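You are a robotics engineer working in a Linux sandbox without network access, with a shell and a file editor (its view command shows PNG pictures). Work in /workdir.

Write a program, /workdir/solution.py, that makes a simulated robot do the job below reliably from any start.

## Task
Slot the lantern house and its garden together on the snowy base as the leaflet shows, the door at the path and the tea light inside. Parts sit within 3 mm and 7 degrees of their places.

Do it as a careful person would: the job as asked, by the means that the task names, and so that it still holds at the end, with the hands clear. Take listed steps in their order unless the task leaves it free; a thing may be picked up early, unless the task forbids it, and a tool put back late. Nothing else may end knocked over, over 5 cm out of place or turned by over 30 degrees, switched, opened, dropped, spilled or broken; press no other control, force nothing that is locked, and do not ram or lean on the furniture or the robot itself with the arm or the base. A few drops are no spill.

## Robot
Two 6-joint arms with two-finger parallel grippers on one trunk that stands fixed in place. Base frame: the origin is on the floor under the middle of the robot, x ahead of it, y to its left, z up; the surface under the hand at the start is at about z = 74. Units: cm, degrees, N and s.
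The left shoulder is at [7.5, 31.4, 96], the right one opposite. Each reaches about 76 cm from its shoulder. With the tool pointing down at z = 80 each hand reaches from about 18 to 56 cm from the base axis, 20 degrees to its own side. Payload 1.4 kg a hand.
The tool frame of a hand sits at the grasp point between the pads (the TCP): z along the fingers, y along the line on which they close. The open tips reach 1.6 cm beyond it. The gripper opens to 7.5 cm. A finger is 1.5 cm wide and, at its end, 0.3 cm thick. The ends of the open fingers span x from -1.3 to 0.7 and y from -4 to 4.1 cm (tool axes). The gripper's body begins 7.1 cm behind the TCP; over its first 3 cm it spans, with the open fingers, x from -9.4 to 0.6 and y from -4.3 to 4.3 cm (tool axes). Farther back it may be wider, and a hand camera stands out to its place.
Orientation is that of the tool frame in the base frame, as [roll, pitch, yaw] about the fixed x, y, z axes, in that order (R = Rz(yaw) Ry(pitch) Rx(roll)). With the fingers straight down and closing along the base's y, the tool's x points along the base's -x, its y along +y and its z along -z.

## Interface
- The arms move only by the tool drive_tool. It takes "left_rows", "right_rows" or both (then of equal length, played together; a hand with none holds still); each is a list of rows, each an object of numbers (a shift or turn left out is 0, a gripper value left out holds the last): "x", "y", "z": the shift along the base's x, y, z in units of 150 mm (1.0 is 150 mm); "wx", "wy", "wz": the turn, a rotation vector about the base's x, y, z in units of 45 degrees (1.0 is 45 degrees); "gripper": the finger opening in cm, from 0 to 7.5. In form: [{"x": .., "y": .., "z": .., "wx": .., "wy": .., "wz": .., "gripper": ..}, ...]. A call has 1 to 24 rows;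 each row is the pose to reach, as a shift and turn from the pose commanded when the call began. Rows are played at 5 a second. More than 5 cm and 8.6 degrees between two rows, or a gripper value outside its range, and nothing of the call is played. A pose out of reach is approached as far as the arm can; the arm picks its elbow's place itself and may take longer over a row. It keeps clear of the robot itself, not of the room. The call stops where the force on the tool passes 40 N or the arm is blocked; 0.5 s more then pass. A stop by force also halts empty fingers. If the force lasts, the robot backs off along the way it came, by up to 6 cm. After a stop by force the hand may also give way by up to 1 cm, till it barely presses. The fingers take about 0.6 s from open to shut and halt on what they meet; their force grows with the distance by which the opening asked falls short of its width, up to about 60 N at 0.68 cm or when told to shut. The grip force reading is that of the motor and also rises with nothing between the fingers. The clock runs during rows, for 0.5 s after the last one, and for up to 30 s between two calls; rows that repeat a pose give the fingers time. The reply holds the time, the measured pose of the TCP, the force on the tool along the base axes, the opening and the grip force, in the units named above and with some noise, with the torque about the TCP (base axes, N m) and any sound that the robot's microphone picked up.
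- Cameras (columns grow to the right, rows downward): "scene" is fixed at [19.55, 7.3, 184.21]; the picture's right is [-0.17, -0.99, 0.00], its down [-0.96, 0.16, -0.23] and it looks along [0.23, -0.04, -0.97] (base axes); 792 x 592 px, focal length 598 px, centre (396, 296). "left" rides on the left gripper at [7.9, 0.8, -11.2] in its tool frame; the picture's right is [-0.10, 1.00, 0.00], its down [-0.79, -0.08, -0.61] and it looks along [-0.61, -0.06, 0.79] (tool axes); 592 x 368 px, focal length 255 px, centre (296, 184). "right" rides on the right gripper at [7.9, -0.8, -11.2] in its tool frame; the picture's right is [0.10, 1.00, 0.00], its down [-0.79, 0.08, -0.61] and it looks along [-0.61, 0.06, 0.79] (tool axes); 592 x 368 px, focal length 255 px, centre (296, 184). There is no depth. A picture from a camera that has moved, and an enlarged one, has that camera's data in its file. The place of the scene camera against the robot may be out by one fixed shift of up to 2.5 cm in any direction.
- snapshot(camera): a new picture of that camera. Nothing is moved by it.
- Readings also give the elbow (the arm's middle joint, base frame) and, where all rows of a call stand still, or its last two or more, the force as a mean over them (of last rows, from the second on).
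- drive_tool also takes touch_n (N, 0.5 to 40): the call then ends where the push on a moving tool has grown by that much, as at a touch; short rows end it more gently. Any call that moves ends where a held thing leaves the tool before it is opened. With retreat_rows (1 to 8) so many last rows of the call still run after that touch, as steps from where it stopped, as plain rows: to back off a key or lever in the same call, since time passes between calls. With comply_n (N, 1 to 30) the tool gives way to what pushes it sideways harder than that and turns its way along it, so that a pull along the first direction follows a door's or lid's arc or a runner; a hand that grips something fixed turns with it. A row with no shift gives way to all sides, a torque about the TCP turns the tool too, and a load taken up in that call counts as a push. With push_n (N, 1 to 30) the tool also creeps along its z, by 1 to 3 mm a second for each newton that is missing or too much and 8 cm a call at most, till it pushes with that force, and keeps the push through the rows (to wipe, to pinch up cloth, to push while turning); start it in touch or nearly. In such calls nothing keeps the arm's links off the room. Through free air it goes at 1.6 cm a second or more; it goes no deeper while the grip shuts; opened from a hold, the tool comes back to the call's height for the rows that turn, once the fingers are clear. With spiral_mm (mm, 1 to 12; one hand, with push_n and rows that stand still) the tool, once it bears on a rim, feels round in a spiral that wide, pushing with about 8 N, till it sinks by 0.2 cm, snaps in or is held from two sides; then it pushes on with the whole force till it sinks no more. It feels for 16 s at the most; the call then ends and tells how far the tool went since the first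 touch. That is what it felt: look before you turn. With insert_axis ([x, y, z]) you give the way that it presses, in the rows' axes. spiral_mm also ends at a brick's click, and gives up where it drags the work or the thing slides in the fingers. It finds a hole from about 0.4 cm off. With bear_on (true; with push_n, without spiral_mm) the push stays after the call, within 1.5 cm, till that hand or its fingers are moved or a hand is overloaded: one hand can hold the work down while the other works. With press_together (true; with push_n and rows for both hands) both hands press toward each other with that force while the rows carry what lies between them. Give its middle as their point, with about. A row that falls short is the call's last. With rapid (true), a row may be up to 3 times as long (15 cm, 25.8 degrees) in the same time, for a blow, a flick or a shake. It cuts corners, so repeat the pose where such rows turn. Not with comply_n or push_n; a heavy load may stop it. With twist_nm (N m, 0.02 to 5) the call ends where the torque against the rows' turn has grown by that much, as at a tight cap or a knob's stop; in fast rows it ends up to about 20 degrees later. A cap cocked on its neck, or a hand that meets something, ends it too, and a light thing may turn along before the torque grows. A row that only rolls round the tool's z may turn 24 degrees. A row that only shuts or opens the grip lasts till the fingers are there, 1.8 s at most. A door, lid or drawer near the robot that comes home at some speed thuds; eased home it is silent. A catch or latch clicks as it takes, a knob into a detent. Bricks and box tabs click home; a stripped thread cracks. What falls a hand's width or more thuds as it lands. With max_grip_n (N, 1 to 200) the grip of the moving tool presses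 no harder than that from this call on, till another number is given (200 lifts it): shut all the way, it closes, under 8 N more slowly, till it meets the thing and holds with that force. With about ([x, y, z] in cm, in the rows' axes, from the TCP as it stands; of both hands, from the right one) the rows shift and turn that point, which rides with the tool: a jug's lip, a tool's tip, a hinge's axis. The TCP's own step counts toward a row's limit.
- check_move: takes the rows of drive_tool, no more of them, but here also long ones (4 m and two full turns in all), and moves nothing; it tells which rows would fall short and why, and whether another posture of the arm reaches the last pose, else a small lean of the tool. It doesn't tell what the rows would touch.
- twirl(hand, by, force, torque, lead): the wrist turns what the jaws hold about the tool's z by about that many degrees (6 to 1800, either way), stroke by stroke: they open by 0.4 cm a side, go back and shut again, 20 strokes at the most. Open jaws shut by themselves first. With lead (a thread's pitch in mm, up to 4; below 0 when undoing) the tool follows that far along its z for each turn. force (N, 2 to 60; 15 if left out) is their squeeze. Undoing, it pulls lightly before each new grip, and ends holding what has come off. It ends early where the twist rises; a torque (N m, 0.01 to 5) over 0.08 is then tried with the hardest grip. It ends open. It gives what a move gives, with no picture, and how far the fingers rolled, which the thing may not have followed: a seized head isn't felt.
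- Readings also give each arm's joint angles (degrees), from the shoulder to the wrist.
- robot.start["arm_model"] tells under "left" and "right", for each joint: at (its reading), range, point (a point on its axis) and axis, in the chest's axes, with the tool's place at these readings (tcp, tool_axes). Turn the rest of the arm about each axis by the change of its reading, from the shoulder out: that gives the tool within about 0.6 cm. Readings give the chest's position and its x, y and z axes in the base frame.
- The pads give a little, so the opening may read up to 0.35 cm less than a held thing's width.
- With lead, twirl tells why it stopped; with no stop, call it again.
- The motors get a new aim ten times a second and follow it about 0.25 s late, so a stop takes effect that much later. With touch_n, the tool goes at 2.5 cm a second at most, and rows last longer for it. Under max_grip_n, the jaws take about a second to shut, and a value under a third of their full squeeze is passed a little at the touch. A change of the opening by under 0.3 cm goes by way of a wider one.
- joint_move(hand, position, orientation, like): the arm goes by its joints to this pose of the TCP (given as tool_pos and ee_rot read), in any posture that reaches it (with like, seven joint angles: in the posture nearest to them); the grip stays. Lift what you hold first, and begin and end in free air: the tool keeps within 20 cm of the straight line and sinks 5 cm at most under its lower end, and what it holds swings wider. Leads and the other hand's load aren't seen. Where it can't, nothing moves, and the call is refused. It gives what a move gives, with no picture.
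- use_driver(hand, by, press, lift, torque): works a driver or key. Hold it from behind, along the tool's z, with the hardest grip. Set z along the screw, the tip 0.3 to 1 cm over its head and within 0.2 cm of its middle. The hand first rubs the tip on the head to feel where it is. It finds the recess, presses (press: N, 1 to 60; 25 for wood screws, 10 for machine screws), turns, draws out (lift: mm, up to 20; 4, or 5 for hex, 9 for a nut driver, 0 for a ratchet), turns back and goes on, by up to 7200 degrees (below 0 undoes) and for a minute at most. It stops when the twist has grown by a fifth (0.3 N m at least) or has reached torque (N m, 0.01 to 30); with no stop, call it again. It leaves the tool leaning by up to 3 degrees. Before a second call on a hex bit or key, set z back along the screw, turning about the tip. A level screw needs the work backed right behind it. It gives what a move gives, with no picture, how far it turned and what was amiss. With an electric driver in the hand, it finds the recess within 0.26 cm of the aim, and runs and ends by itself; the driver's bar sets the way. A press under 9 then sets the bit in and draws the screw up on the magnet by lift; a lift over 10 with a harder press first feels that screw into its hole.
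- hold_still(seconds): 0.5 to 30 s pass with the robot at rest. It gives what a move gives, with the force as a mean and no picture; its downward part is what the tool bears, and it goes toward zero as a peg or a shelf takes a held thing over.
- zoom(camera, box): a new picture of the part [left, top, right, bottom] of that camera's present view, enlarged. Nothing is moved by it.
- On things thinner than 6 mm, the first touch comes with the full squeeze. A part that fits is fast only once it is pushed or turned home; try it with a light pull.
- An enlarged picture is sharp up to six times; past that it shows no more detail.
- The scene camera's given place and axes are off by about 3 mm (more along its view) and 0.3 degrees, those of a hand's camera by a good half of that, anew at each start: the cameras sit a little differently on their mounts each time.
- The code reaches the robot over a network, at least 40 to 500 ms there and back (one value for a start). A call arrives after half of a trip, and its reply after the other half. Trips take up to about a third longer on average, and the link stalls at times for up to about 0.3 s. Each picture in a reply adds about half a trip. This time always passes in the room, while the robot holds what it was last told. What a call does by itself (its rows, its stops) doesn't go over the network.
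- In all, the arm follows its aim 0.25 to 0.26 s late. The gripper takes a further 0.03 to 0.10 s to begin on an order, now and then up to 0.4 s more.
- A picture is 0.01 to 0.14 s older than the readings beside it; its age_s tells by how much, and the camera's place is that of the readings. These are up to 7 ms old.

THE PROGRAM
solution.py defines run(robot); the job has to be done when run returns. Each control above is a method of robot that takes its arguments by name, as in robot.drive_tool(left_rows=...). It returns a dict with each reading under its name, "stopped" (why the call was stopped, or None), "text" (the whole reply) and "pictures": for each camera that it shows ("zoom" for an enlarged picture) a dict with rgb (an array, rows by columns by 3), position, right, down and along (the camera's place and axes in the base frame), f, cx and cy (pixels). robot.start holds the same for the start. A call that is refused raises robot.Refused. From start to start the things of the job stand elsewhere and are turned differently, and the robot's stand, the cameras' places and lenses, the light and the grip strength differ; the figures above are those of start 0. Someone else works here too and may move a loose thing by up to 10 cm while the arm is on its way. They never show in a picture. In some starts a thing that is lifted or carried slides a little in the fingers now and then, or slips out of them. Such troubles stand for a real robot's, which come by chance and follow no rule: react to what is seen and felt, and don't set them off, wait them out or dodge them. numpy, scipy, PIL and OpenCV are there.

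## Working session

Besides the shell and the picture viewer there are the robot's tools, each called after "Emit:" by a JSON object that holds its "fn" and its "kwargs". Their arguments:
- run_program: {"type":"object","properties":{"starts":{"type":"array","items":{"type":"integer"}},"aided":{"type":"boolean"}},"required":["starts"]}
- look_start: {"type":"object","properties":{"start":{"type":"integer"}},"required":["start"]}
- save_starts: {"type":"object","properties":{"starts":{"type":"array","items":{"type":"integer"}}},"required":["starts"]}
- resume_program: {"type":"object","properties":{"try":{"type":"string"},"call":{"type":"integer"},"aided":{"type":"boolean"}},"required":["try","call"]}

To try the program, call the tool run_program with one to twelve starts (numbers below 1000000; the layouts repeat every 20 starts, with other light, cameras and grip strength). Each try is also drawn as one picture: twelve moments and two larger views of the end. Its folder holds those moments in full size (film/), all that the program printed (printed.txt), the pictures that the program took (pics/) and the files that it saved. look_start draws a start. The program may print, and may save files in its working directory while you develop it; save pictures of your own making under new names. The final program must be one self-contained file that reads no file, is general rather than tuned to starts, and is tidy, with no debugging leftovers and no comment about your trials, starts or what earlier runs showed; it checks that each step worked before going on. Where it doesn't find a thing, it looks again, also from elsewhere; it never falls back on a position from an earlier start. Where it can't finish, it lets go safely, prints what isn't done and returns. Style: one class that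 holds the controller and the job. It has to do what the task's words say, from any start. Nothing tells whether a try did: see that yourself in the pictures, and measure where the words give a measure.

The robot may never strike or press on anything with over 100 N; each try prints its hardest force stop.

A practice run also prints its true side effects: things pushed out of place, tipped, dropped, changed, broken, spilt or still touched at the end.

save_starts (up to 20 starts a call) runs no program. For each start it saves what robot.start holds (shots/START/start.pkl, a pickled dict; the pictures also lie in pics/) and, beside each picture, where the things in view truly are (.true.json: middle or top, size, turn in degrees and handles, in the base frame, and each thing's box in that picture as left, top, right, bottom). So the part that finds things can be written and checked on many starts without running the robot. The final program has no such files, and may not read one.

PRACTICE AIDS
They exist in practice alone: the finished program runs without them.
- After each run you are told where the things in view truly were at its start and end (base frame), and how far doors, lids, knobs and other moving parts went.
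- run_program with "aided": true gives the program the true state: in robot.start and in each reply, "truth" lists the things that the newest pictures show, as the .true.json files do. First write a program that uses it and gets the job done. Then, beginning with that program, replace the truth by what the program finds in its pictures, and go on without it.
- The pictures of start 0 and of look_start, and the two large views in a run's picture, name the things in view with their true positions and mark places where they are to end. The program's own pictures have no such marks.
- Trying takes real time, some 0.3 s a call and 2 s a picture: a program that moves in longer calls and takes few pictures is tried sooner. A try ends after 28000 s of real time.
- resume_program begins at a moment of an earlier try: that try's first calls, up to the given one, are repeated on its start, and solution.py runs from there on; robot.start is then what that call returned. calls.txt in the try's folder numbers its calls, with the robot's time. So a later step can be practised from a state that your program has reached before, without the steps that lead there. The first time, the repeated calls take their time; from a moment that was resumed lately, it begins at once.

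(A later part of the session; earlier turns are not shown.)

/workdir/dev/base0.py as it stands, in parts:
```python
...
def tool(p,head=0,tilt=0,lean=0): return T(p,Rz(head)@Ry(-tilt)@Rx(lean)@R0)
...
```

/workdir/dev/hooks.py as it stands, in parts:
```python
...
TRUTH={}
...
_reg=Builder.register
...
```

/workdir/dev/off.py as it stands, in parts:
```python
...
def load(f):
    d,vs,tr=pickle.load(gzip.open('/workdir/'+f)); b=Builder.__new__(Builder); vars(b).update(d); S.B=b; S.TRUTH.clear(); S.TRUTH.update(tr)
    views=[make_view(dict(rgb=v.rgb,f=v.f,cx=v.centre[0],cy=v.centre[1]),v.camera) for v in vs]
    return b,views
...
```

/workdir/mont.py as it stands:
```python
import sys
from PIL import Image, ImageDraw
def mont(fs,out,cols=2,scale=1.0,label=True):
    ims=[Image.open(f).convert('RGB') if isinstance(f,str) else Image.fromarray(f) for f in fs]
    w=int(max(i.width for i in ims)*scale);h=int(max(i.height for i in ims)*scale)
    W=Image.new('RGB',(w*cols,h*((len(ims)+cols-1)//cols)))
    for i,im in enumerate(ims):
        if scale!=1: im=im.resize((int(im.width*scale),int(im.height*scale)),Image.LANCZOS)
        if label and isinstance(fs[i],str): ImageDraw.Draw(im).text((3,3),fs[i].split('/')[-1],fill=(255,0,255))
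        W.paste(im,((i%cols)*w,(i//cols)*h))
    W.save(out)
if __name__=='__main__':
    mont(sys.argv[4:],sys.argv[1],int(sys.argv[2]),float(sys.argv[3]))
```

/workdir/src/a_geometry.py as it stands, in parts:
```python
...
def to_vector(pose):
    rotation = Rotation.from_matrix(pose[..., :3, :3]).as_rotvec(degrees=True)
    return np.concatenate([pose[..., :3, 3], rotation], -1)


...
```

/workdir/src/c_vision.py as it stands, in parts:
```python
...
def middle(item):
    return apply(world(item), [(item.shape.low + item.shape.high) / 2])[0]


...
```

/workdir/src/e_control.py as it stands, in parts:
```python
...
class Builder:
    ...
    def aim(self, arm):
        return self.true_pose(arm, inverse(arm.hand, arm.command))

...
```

```bash
cd /workdir; python3 - <<'E'
from dev.off import *
from mont import mont
for n in (356,360,366):
    b,v=load('runs/010_start10/s%03d_reg.pk'%n); it=b.parts['second tabbed half']; arm=b.arms[0]
    print(n,middle(it),to_vector(arm.tool.pose)[:3],to_vector(b.aim(arm))[:3],b.reply['left_force'],[ (t['centre'],t['yaw'],t['tilt']) for t in S.TRUTH['tabbed tree half']], S.TRUTH['snowy base'][0]['centre'])
mont(['/workdir/runs/010_start10/o%03d_reg.jpg'%n for n in (346,360,179)],'/tmp/m.png',1)
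E
```

```text
356 [-0.75 25.93  3.9 ] [-0.89 25.94  7.24] [-0.99 25.95  7.35] [0.0, 0.4, 0.9] [([37.5, 38.1, 78.8], -89.0, 0), ([25.6, 12.7, 80.0], 19.0, 0)] [34.6, 12.1, 76.2]
360 [-0.85 25.87  5.5 ] [-0.93 25.82  8.8 ] [-0.96 25.92  9.36] [0.1, -0.7, -12.1] [([37.6, 38.1, 80.2], -91.0, 1), ([25.7, 12.7, 80.8], 19.0, 1)] [34.6, 12.1, 77.0]
366 [3.79 1.48 7.24] [ 3.78  1.53 10.54] [ 3.85  1.51 10.41] [-1.6, -0.5, 0.3] [([40.1, 18.4, 75.0], -131.0, 90), ([24.7, -3.2, 80.0], -2.0, 0)] [32.9, -7.1, 76.2]
```

View /tmp/m.png

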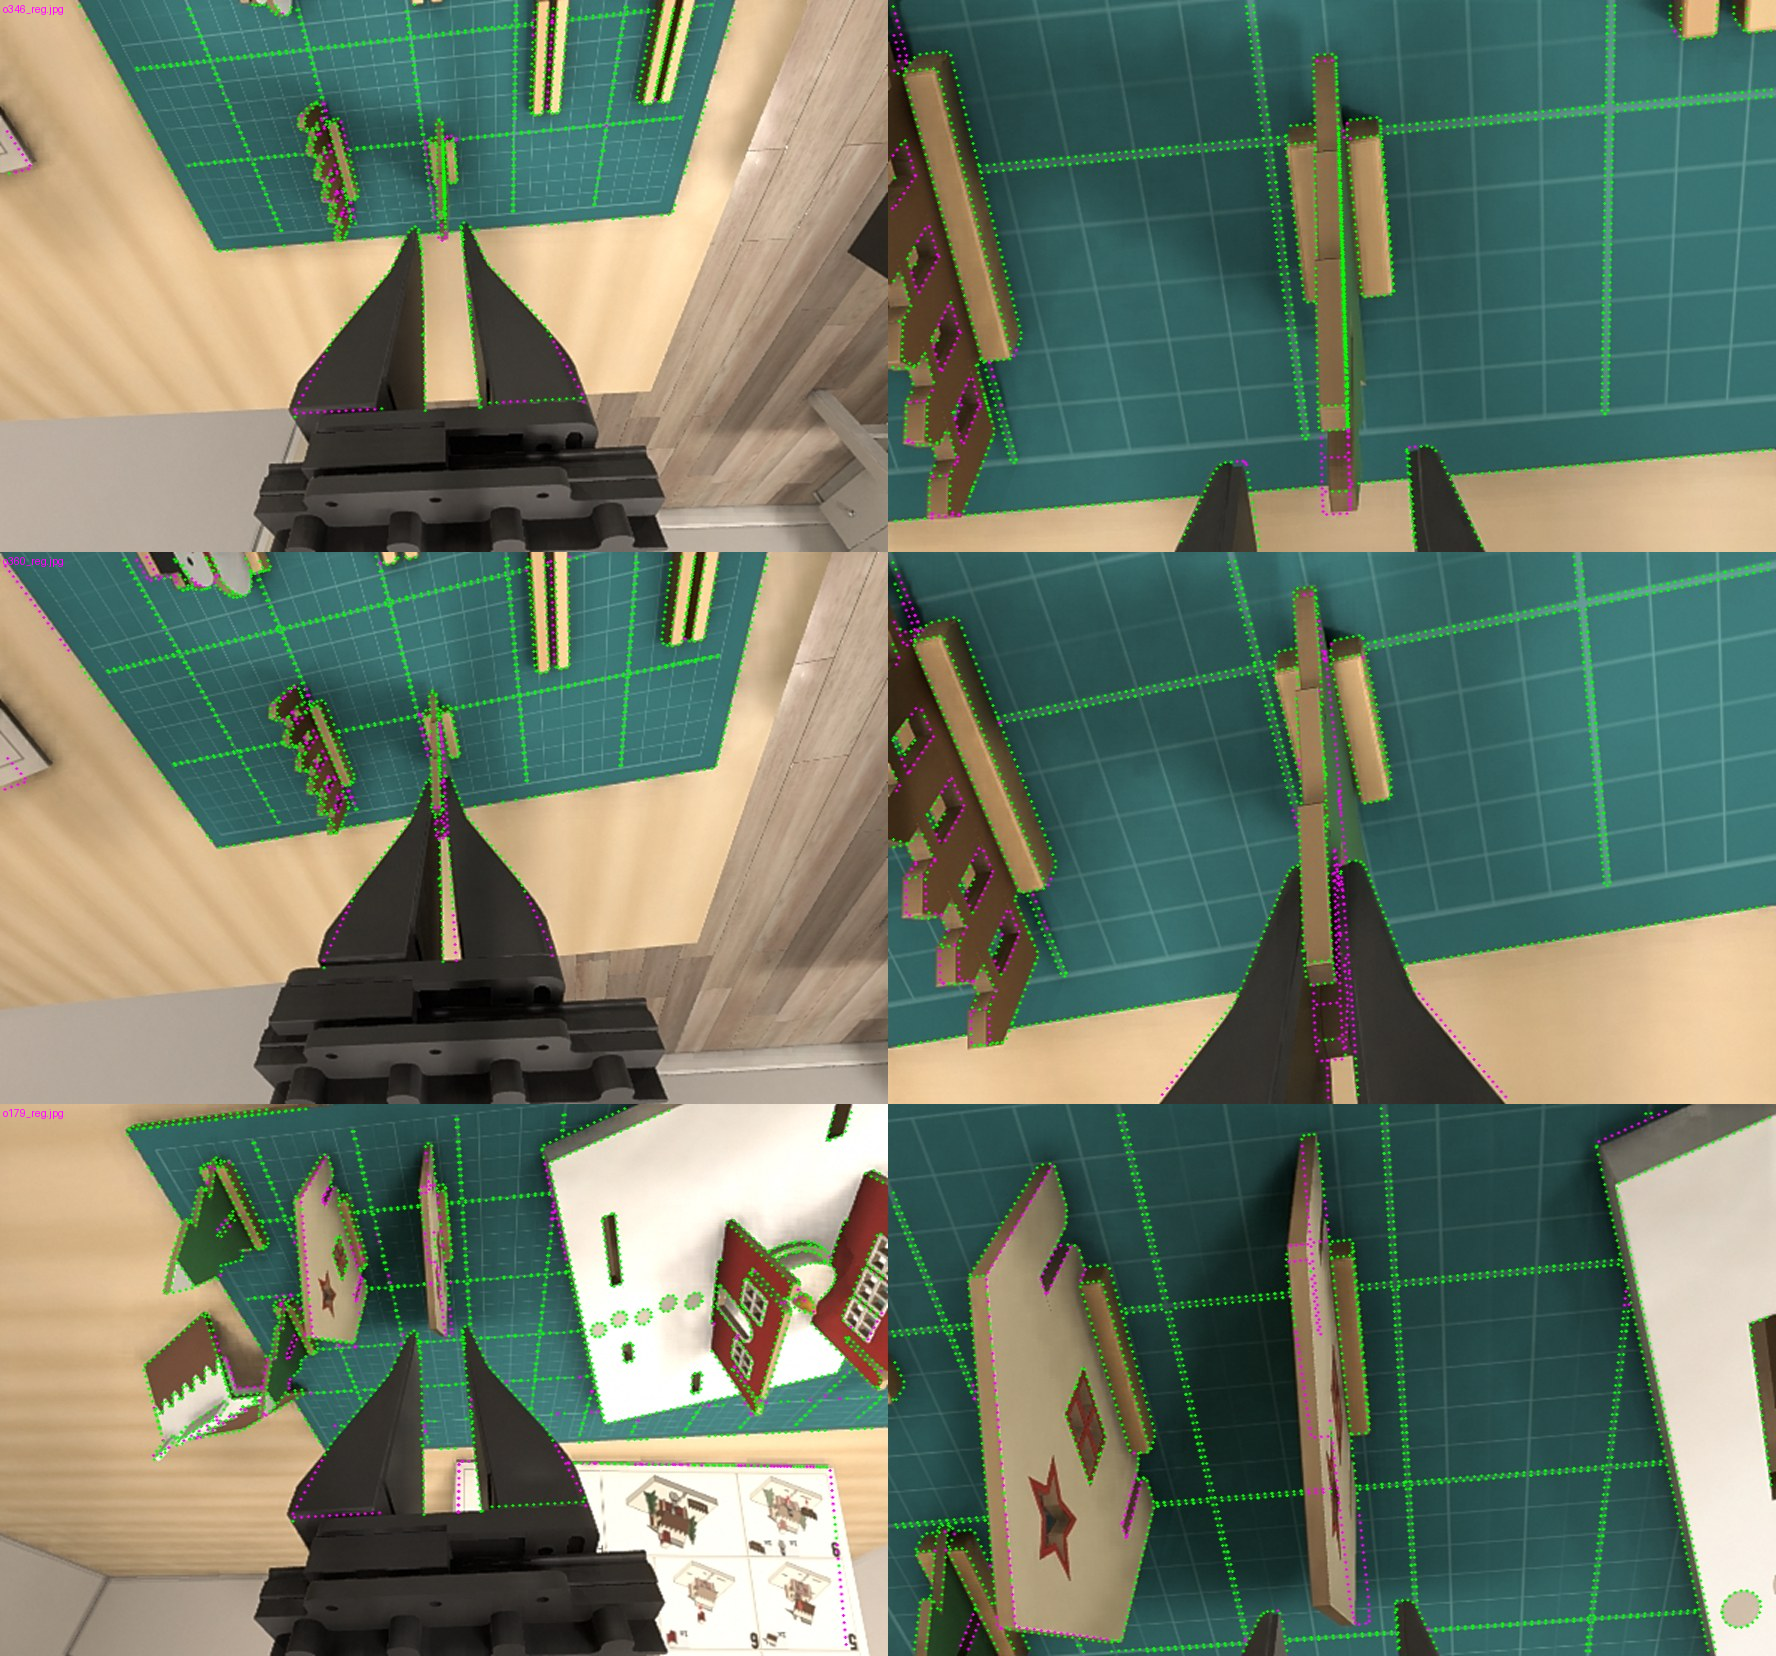

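```bash
cd /workdir; ls runs/010_start10/o2[0-7]*.jpg | tr '\n' ' ' | sed 's/runs.010_start10.//g'; sed -n '/STEP second gable/,/STEP chimney/p' runs/010_start10/log.txt | cut -c6-130 | grep -v ' reg .* True' | grep -v 'base 0' | sed -n '7,14p;22,42p;47,70p'; python3 - <<'E'
from mont import mont
import glob
mont(['/workdir/runs/010_start10/o%03d_reg.jpg'%n for n in (61,67,232)],'/tmp/m.png',1,0.85)
E
```

```text
o201_reg.jpg o204_reg.jpg o207_reg.jpg o210_reg.jpg o213_reg.jpg o232_reg.jpg o236_reg.jpg o243_reg.jpg o246_reg.jpg o249_reg.jpg o253_reg.jpg o259_reg.jpg o262_reg.jpg o265_reg.jpg o274_reg.jpg o278_reg.jpg c201        door wall 0.83/216 [ 0.06  0.01  0.01 -0.48  0.05 -0.08] err [ 0.03  0.02 -0.01] yaw -162.4/-162.9 tilt 0.5/0
c201        window wall 0.93/250 [ 0.04  0.02  0.05 -0.26  0.27  0.01] err [-0.03 -0.03  0.  ] yaw -162.3/-161.9 tilt 0.3/0
c201   hover [-0.22 -0.07  0.42 -0.18 -0.3   0.21]
c204        second gable 0.51/240 [ 0.02 -0.    0.01 -0.07 -0.23  0.07] err [-0.05  0.23  0.53] yaw -72.2/-71.9 tilt 0.5/0
c204        door wall 0.85/218 [ 0.    0.   -0.01 -0.05  0.11  0.04] err [ 0.01  0.   -0.02] yaw -162.4/-162.9 tilt 0.6/0
c204        window wall 0.92/246 [ 0.   -0.    0.01  0.    0.1   0.04] err [-0.04 -0.03  0.01] yaw -162.2/-161.9 tilt 0.4/0
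c204   hover [ 0.08  0.03  0.03 -0.08 -0.48 -0.16]
c207        second gable 0.49/242 [ 0.    0.    0.    0.05 -0.07 -0.03] err [-0.09  0.13  0.61] yaw -72.2/-72.9 tilt 0.2/0
c213        second gable 0.46/240 [ 0.   -0.    0.   -0.15  0.08  0.13] err [-0.07  0.22  0.55] yaw -71.9/-71.9 tilt 0.3/0
c213        door wall 0.84/220 [ 0.    0.   -0.02 -0.11  0.12  0.04] err [ 0.01 -0.01 -0.02] yaw -162.4/-162.9 tilt 0.6/0
c213        window wall 0.93/251 [ 0.    0.01 -0.    0.01  0.07 -0.  ] err [-0.05 -0.04  0.03] yaw -162.2/-161.9 tilt 0.3/0
c213   hover [ 0.05  0.04  0.04  0.26 -0.11  0.09]
c215   sink [0.01 0.07 5.58 0.28 0.29 0.07] F [-0.4, 0.2, 0.7] 0.21
c216   sink [ 0.    0.07  5.    0.29  0.3  -0.04] F [0.9, 0.4, -0.5] 0.21
c217   sink [-0.    0.04  4.54  0.2   0.29 -0.06] F [-0.1, -0.3, 0.1] 0.21
c218   sink [ 0.05  0.05  4.12  0.31  0.3  -0.05] F [0.5, -0.2, 0.4] 0.21
c219   sink [-0.05  0.09  3.6   0.22  0.3   0.02] F [-1.7, 0.4, -0.6] 0.21
c220   sink [-0.04  0.1   3.11  0.32  0.31  0.03] F [-0.2, 0.0, 0.6] 0.21
c221   sink [-0.01  0.1   2.69  0.33  0.31 -0.07] F [-0.4, 0.2, 0.1] 0.21
c222   sink [ 0.03  0.13  2.18  0.24  0.3  -0.09] F [-2.0, 0.9, 0.7] 0.21
c223   sink [ 0.06  0.17  1.73  0.34  0.31 -0.08] F [0.2, 0.3, 1.1] 0.21
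c224   sink [-0.02  0.15  1.32  0.35  0.21 -0.08] F [-0.5, 0.7, 0.0] 0.21
c225   sink [ 0.02  0.17  0.78  0.35  0.31 -0.09] F [0.1, 0.5, 0.7] 0.21
c226   sink [ 0.04  0.13  0.44  0.25  0.31 -0.11] F [0.4, 0.4, 4.0] 0.21
c227   sink [-0.12  0.17  0.3   0.35  0.51  0.  ] F [0.4, 0.1, 14.4] 0.2
c228   sink [-0.13  0.18  0.28  0.35  0.51  0.  ] F [-0.2, -0.1, 16.1] 0.2
c229   sink [-0.11  0.2   0.25  0.45  0.62 -0.09] F [-1.4, 1.4, 17.5] 0.2
c230   sink [-0.16  0.22  0.21  0.55  0.52  0.03] F [-1.2, -0.8, 22.6] 0.2
c232        second gable 0.59/167 [-0.02 -0.   -0.    0.6  -0.52 -0.26] err [-0.01  0.24  0.56] yaw -71.8/-71.9 tilt 0.1/0
c236        door wall 0.86/222 [-0.   -0.01 -0.02  1.51  0.15  0.1 ] err [-0.08 -0.01 -0.01] yaw -162.5/-162.9 tilt 0.9/0
c236        window wall 0.90/271 [ 0.    0.01 -0.    1.75  0.09  0.09] err [-0.09 -0.    0.04] yaw -162.6/-162.9 tilt 0.2/0
c236   released [-0.04  0.07  0.44  0.16 -0.21  0.28]
c236 STEP roof right 1.6 [ -0.3   0.    5.4   0.  -30.    0. ]
c243        roof 0.81/785 [-0.    0.13 -0.02  0.73  0.84  0.43] err [-0.04  0.14  0.14] yaw -59.2/-58.9 tilt 6.0/6
c246        roof 0.80/793 [ 0.01 -0.    0.   -0.01  0.06 -0.03] err [-0.03  0.14  0.14] yaw -59.2/-58.9 tilt 5.9/6
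c249        roof 0.80/749 [-0.01  0.    0.   -0.09  0.16 -0.03] err [-0.04  0.14  0.14] yaw -59.2/-58.9 tilt 5.7/6
c253        roof 0.81/737 [ 0.09 -0.03 -0.04 -0.04 -0.31 -0.01] err [-0.05  0.17  0.15] yaw -59.3/-59.9 tilt 5.7/6
c259        roof 0.84/694 [-0.02 -0.01  0.04 -0.13 -0.12  0.08] err [-0.09 -0.05  0.13] yaw 18.1/18.1 tilt 0.9/1
c259        second gable 0.00/24 [ 0.   -0.   -0.01  0.1   0.   -0.  ] err [-0.07  0.09  0.54] yaw -71.9/-71.9 tilt 0.3/0
c259   hover [-0.01 -0.39 -0.03 -0.78  0.37  0.28]
c262        roof 0.83/697 [ 0.    0.   -0.    0.01  0.01 -0.  ] err [-0.11 -0.06  0.1 ] yaw 17.5/17.1 tilt 0.3/0
c262        second gable 0.08/28 [ 0.02  0.    0.01 -0.1   0.02 -0.03] err [-0.06  0.08  0.55] yaw -71.9/-71.9 tilt 0.2/0
c262   hover [ 0.08 -0.07  0.35 -0.01  0.27 -0.39]
c265        roof 0.83/688 [ 0.    0.    0.    0.02  0.   -0.01] err [-0.1  -0.11  0.16] yaw 17.9/18.1 tilt 0.3/1
c265        second gable 0.05/21 [-0.02 -0.   -0.01  0.03 -0.01  0.05] err [-0.05  0.09  0.54] yaw -71.9/-71.9 tilt 0.3/0
c265   hover [ 0.01  0.03 -0.1   0.23 -0.11  0.07]
c266   sink [-0.05  0.07  1.4   0.21 -0.24  0.08] F [0.0, 1.1, 0.2] 0.21
c267   sink [-0.03  0.07  0.96  0.33 -0.28  0.13] F [1.1, 2.5, 0.9] 0.21
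c268   sink [-0.    0.07  0.52  0.36 -0.3   0.13] F [-0.5, -0.1, 0.1] 0.21
c269   sink [-0.02  0.12  0.12  0.37 -0.43  0.14] F [0.1, -0.9, 0.2] 0.21
c270   sink [ 0.12  0.06  0.02  0.38 -0.55  0.04] F [0.9, 1.9, 1.9] 0.21
c271   sink [ 0.36  0.14 -0.07  0.45 -1.18  0.02] F [1.0, 1.7, 2.9] 0.21
c272   sink [ 0.39  0.12 -0.07  0.46 -1.19  0.02] F [0.1, 1.6, 3.7] 0.21
```

View /tmp/m.png

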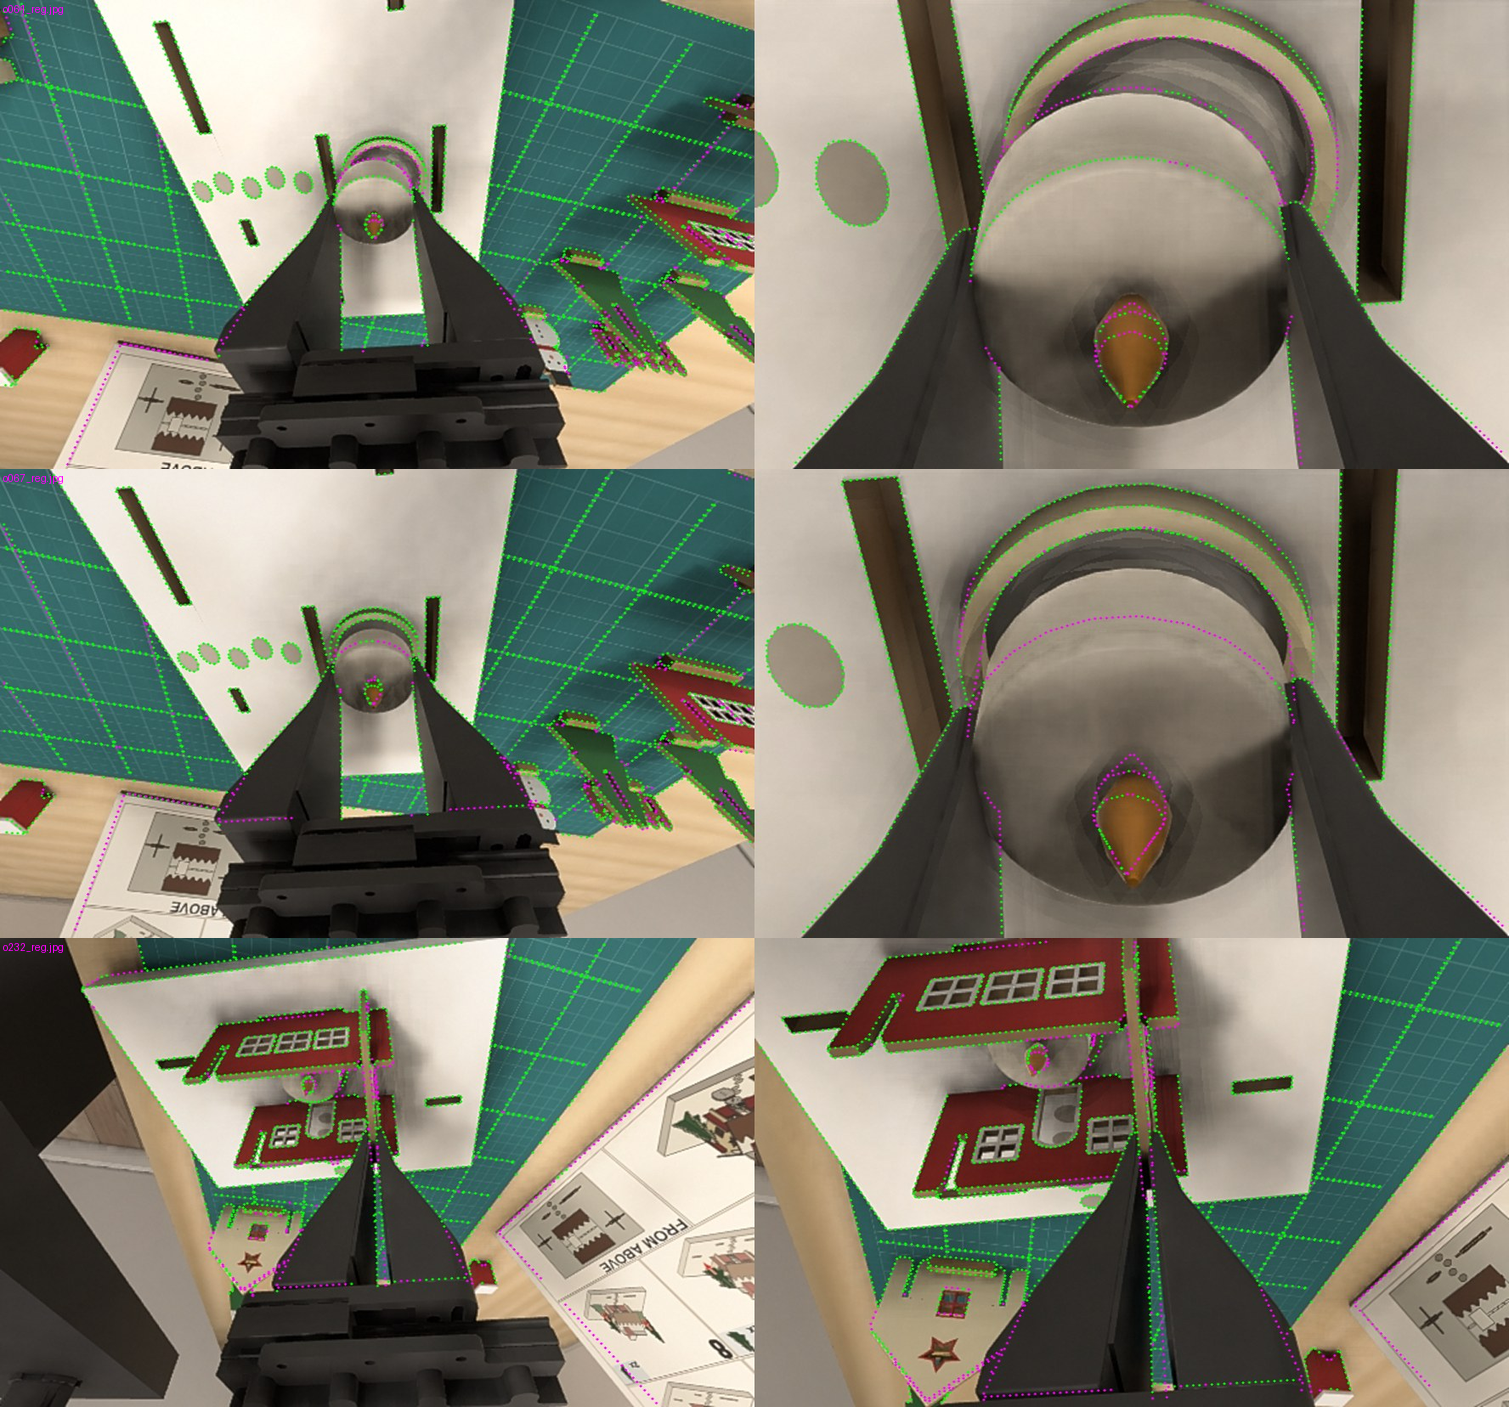

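```bash
cd /workdir; sed -n '/STEP chimney/,/STEP first tabbed/p' runs/010_start10/log.txt | cut -c6-130; grep chimney runs/010_start10/log.txt | head -4 | cut -c6-130;  python3 - <<'E'
from mont import mont
import glob
mont(sorted(glob.glob('/workdir/runs/010_start10/o2[89]*_reg.jpg'))[-2:],'/tmp/m.png',1,0.75)
E
```

```text
c278 STEP chimney right 4.3 [  0.    0.    2.3   0.  -40.    0. ]
c285   reg right True [ 0.31  0.11  0.03 -0.25  0.43  0.34] sp 0.21 0.33 board 0.80/547 all 0.71 0.6s
c285        chimney 0.70/229 [ 0.    0.11  0.07  1.82  2.17 -1.02] err [ 0.06  0.09 -0.05] yaw 91.1/91.1 tilt 1.3/0
c288   reg right True [-0.02  0.29  0.14 -0.3   0.12 -0.09] sp 0.08 0.17 board 0.76/597 all 0.68 0.7s
c288        chimney 0.68/237 [ 0.01  0.   -0.01  0.07  0.13  0.14] err [ 0.07  0.09 -0.06] yaw 91.3/91.1 tilt 1.4/0
c291   reg right False [0. 0. 0. 0. 0. 0.] sp 0.12 0.24 board 0.59/518 all 0.46 3.0s
c291        chimney 0.07/150 [-0.  0.  0. -0.  0. -0.] err [ 2.77  0.14 -0.06] yaw 91.3/70.1 tilt 1.4/0
c291   take failed 0.0736679813880257 4.4
c291 STEP first tabbed half left 1.7 [  0.    0.    5.7   0.  -20.    0. ]
c17   recognise chimney [ 19.25 -24.25] 0.84/37 err [-0.22  0.24  0.3 ] yaw -90.6/91.1 tilt 3.9/0 1.3s
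c25   recognise chimney [ 18.75 -25.75] 0.93/95 err [ 0.3   0.1  -0.13] yaw 92.3/91.1 tilt 0.8/0 1.9s
c31        chimney 1.00/14 [-0.16 -0.19  0.02 -0.66  0.11  0.09] err [ 0.14 -0.09 -0.11] yaw 92.4/91.1 tilt 0.9/0
c35        chimney 0.93/14 [-0.08  0.07 -0.01  0.05 -1.27 -0.17] err [ 0.06 -0.02 -0.12] yaw 92.2/91.1 tilt 2.0/0
```

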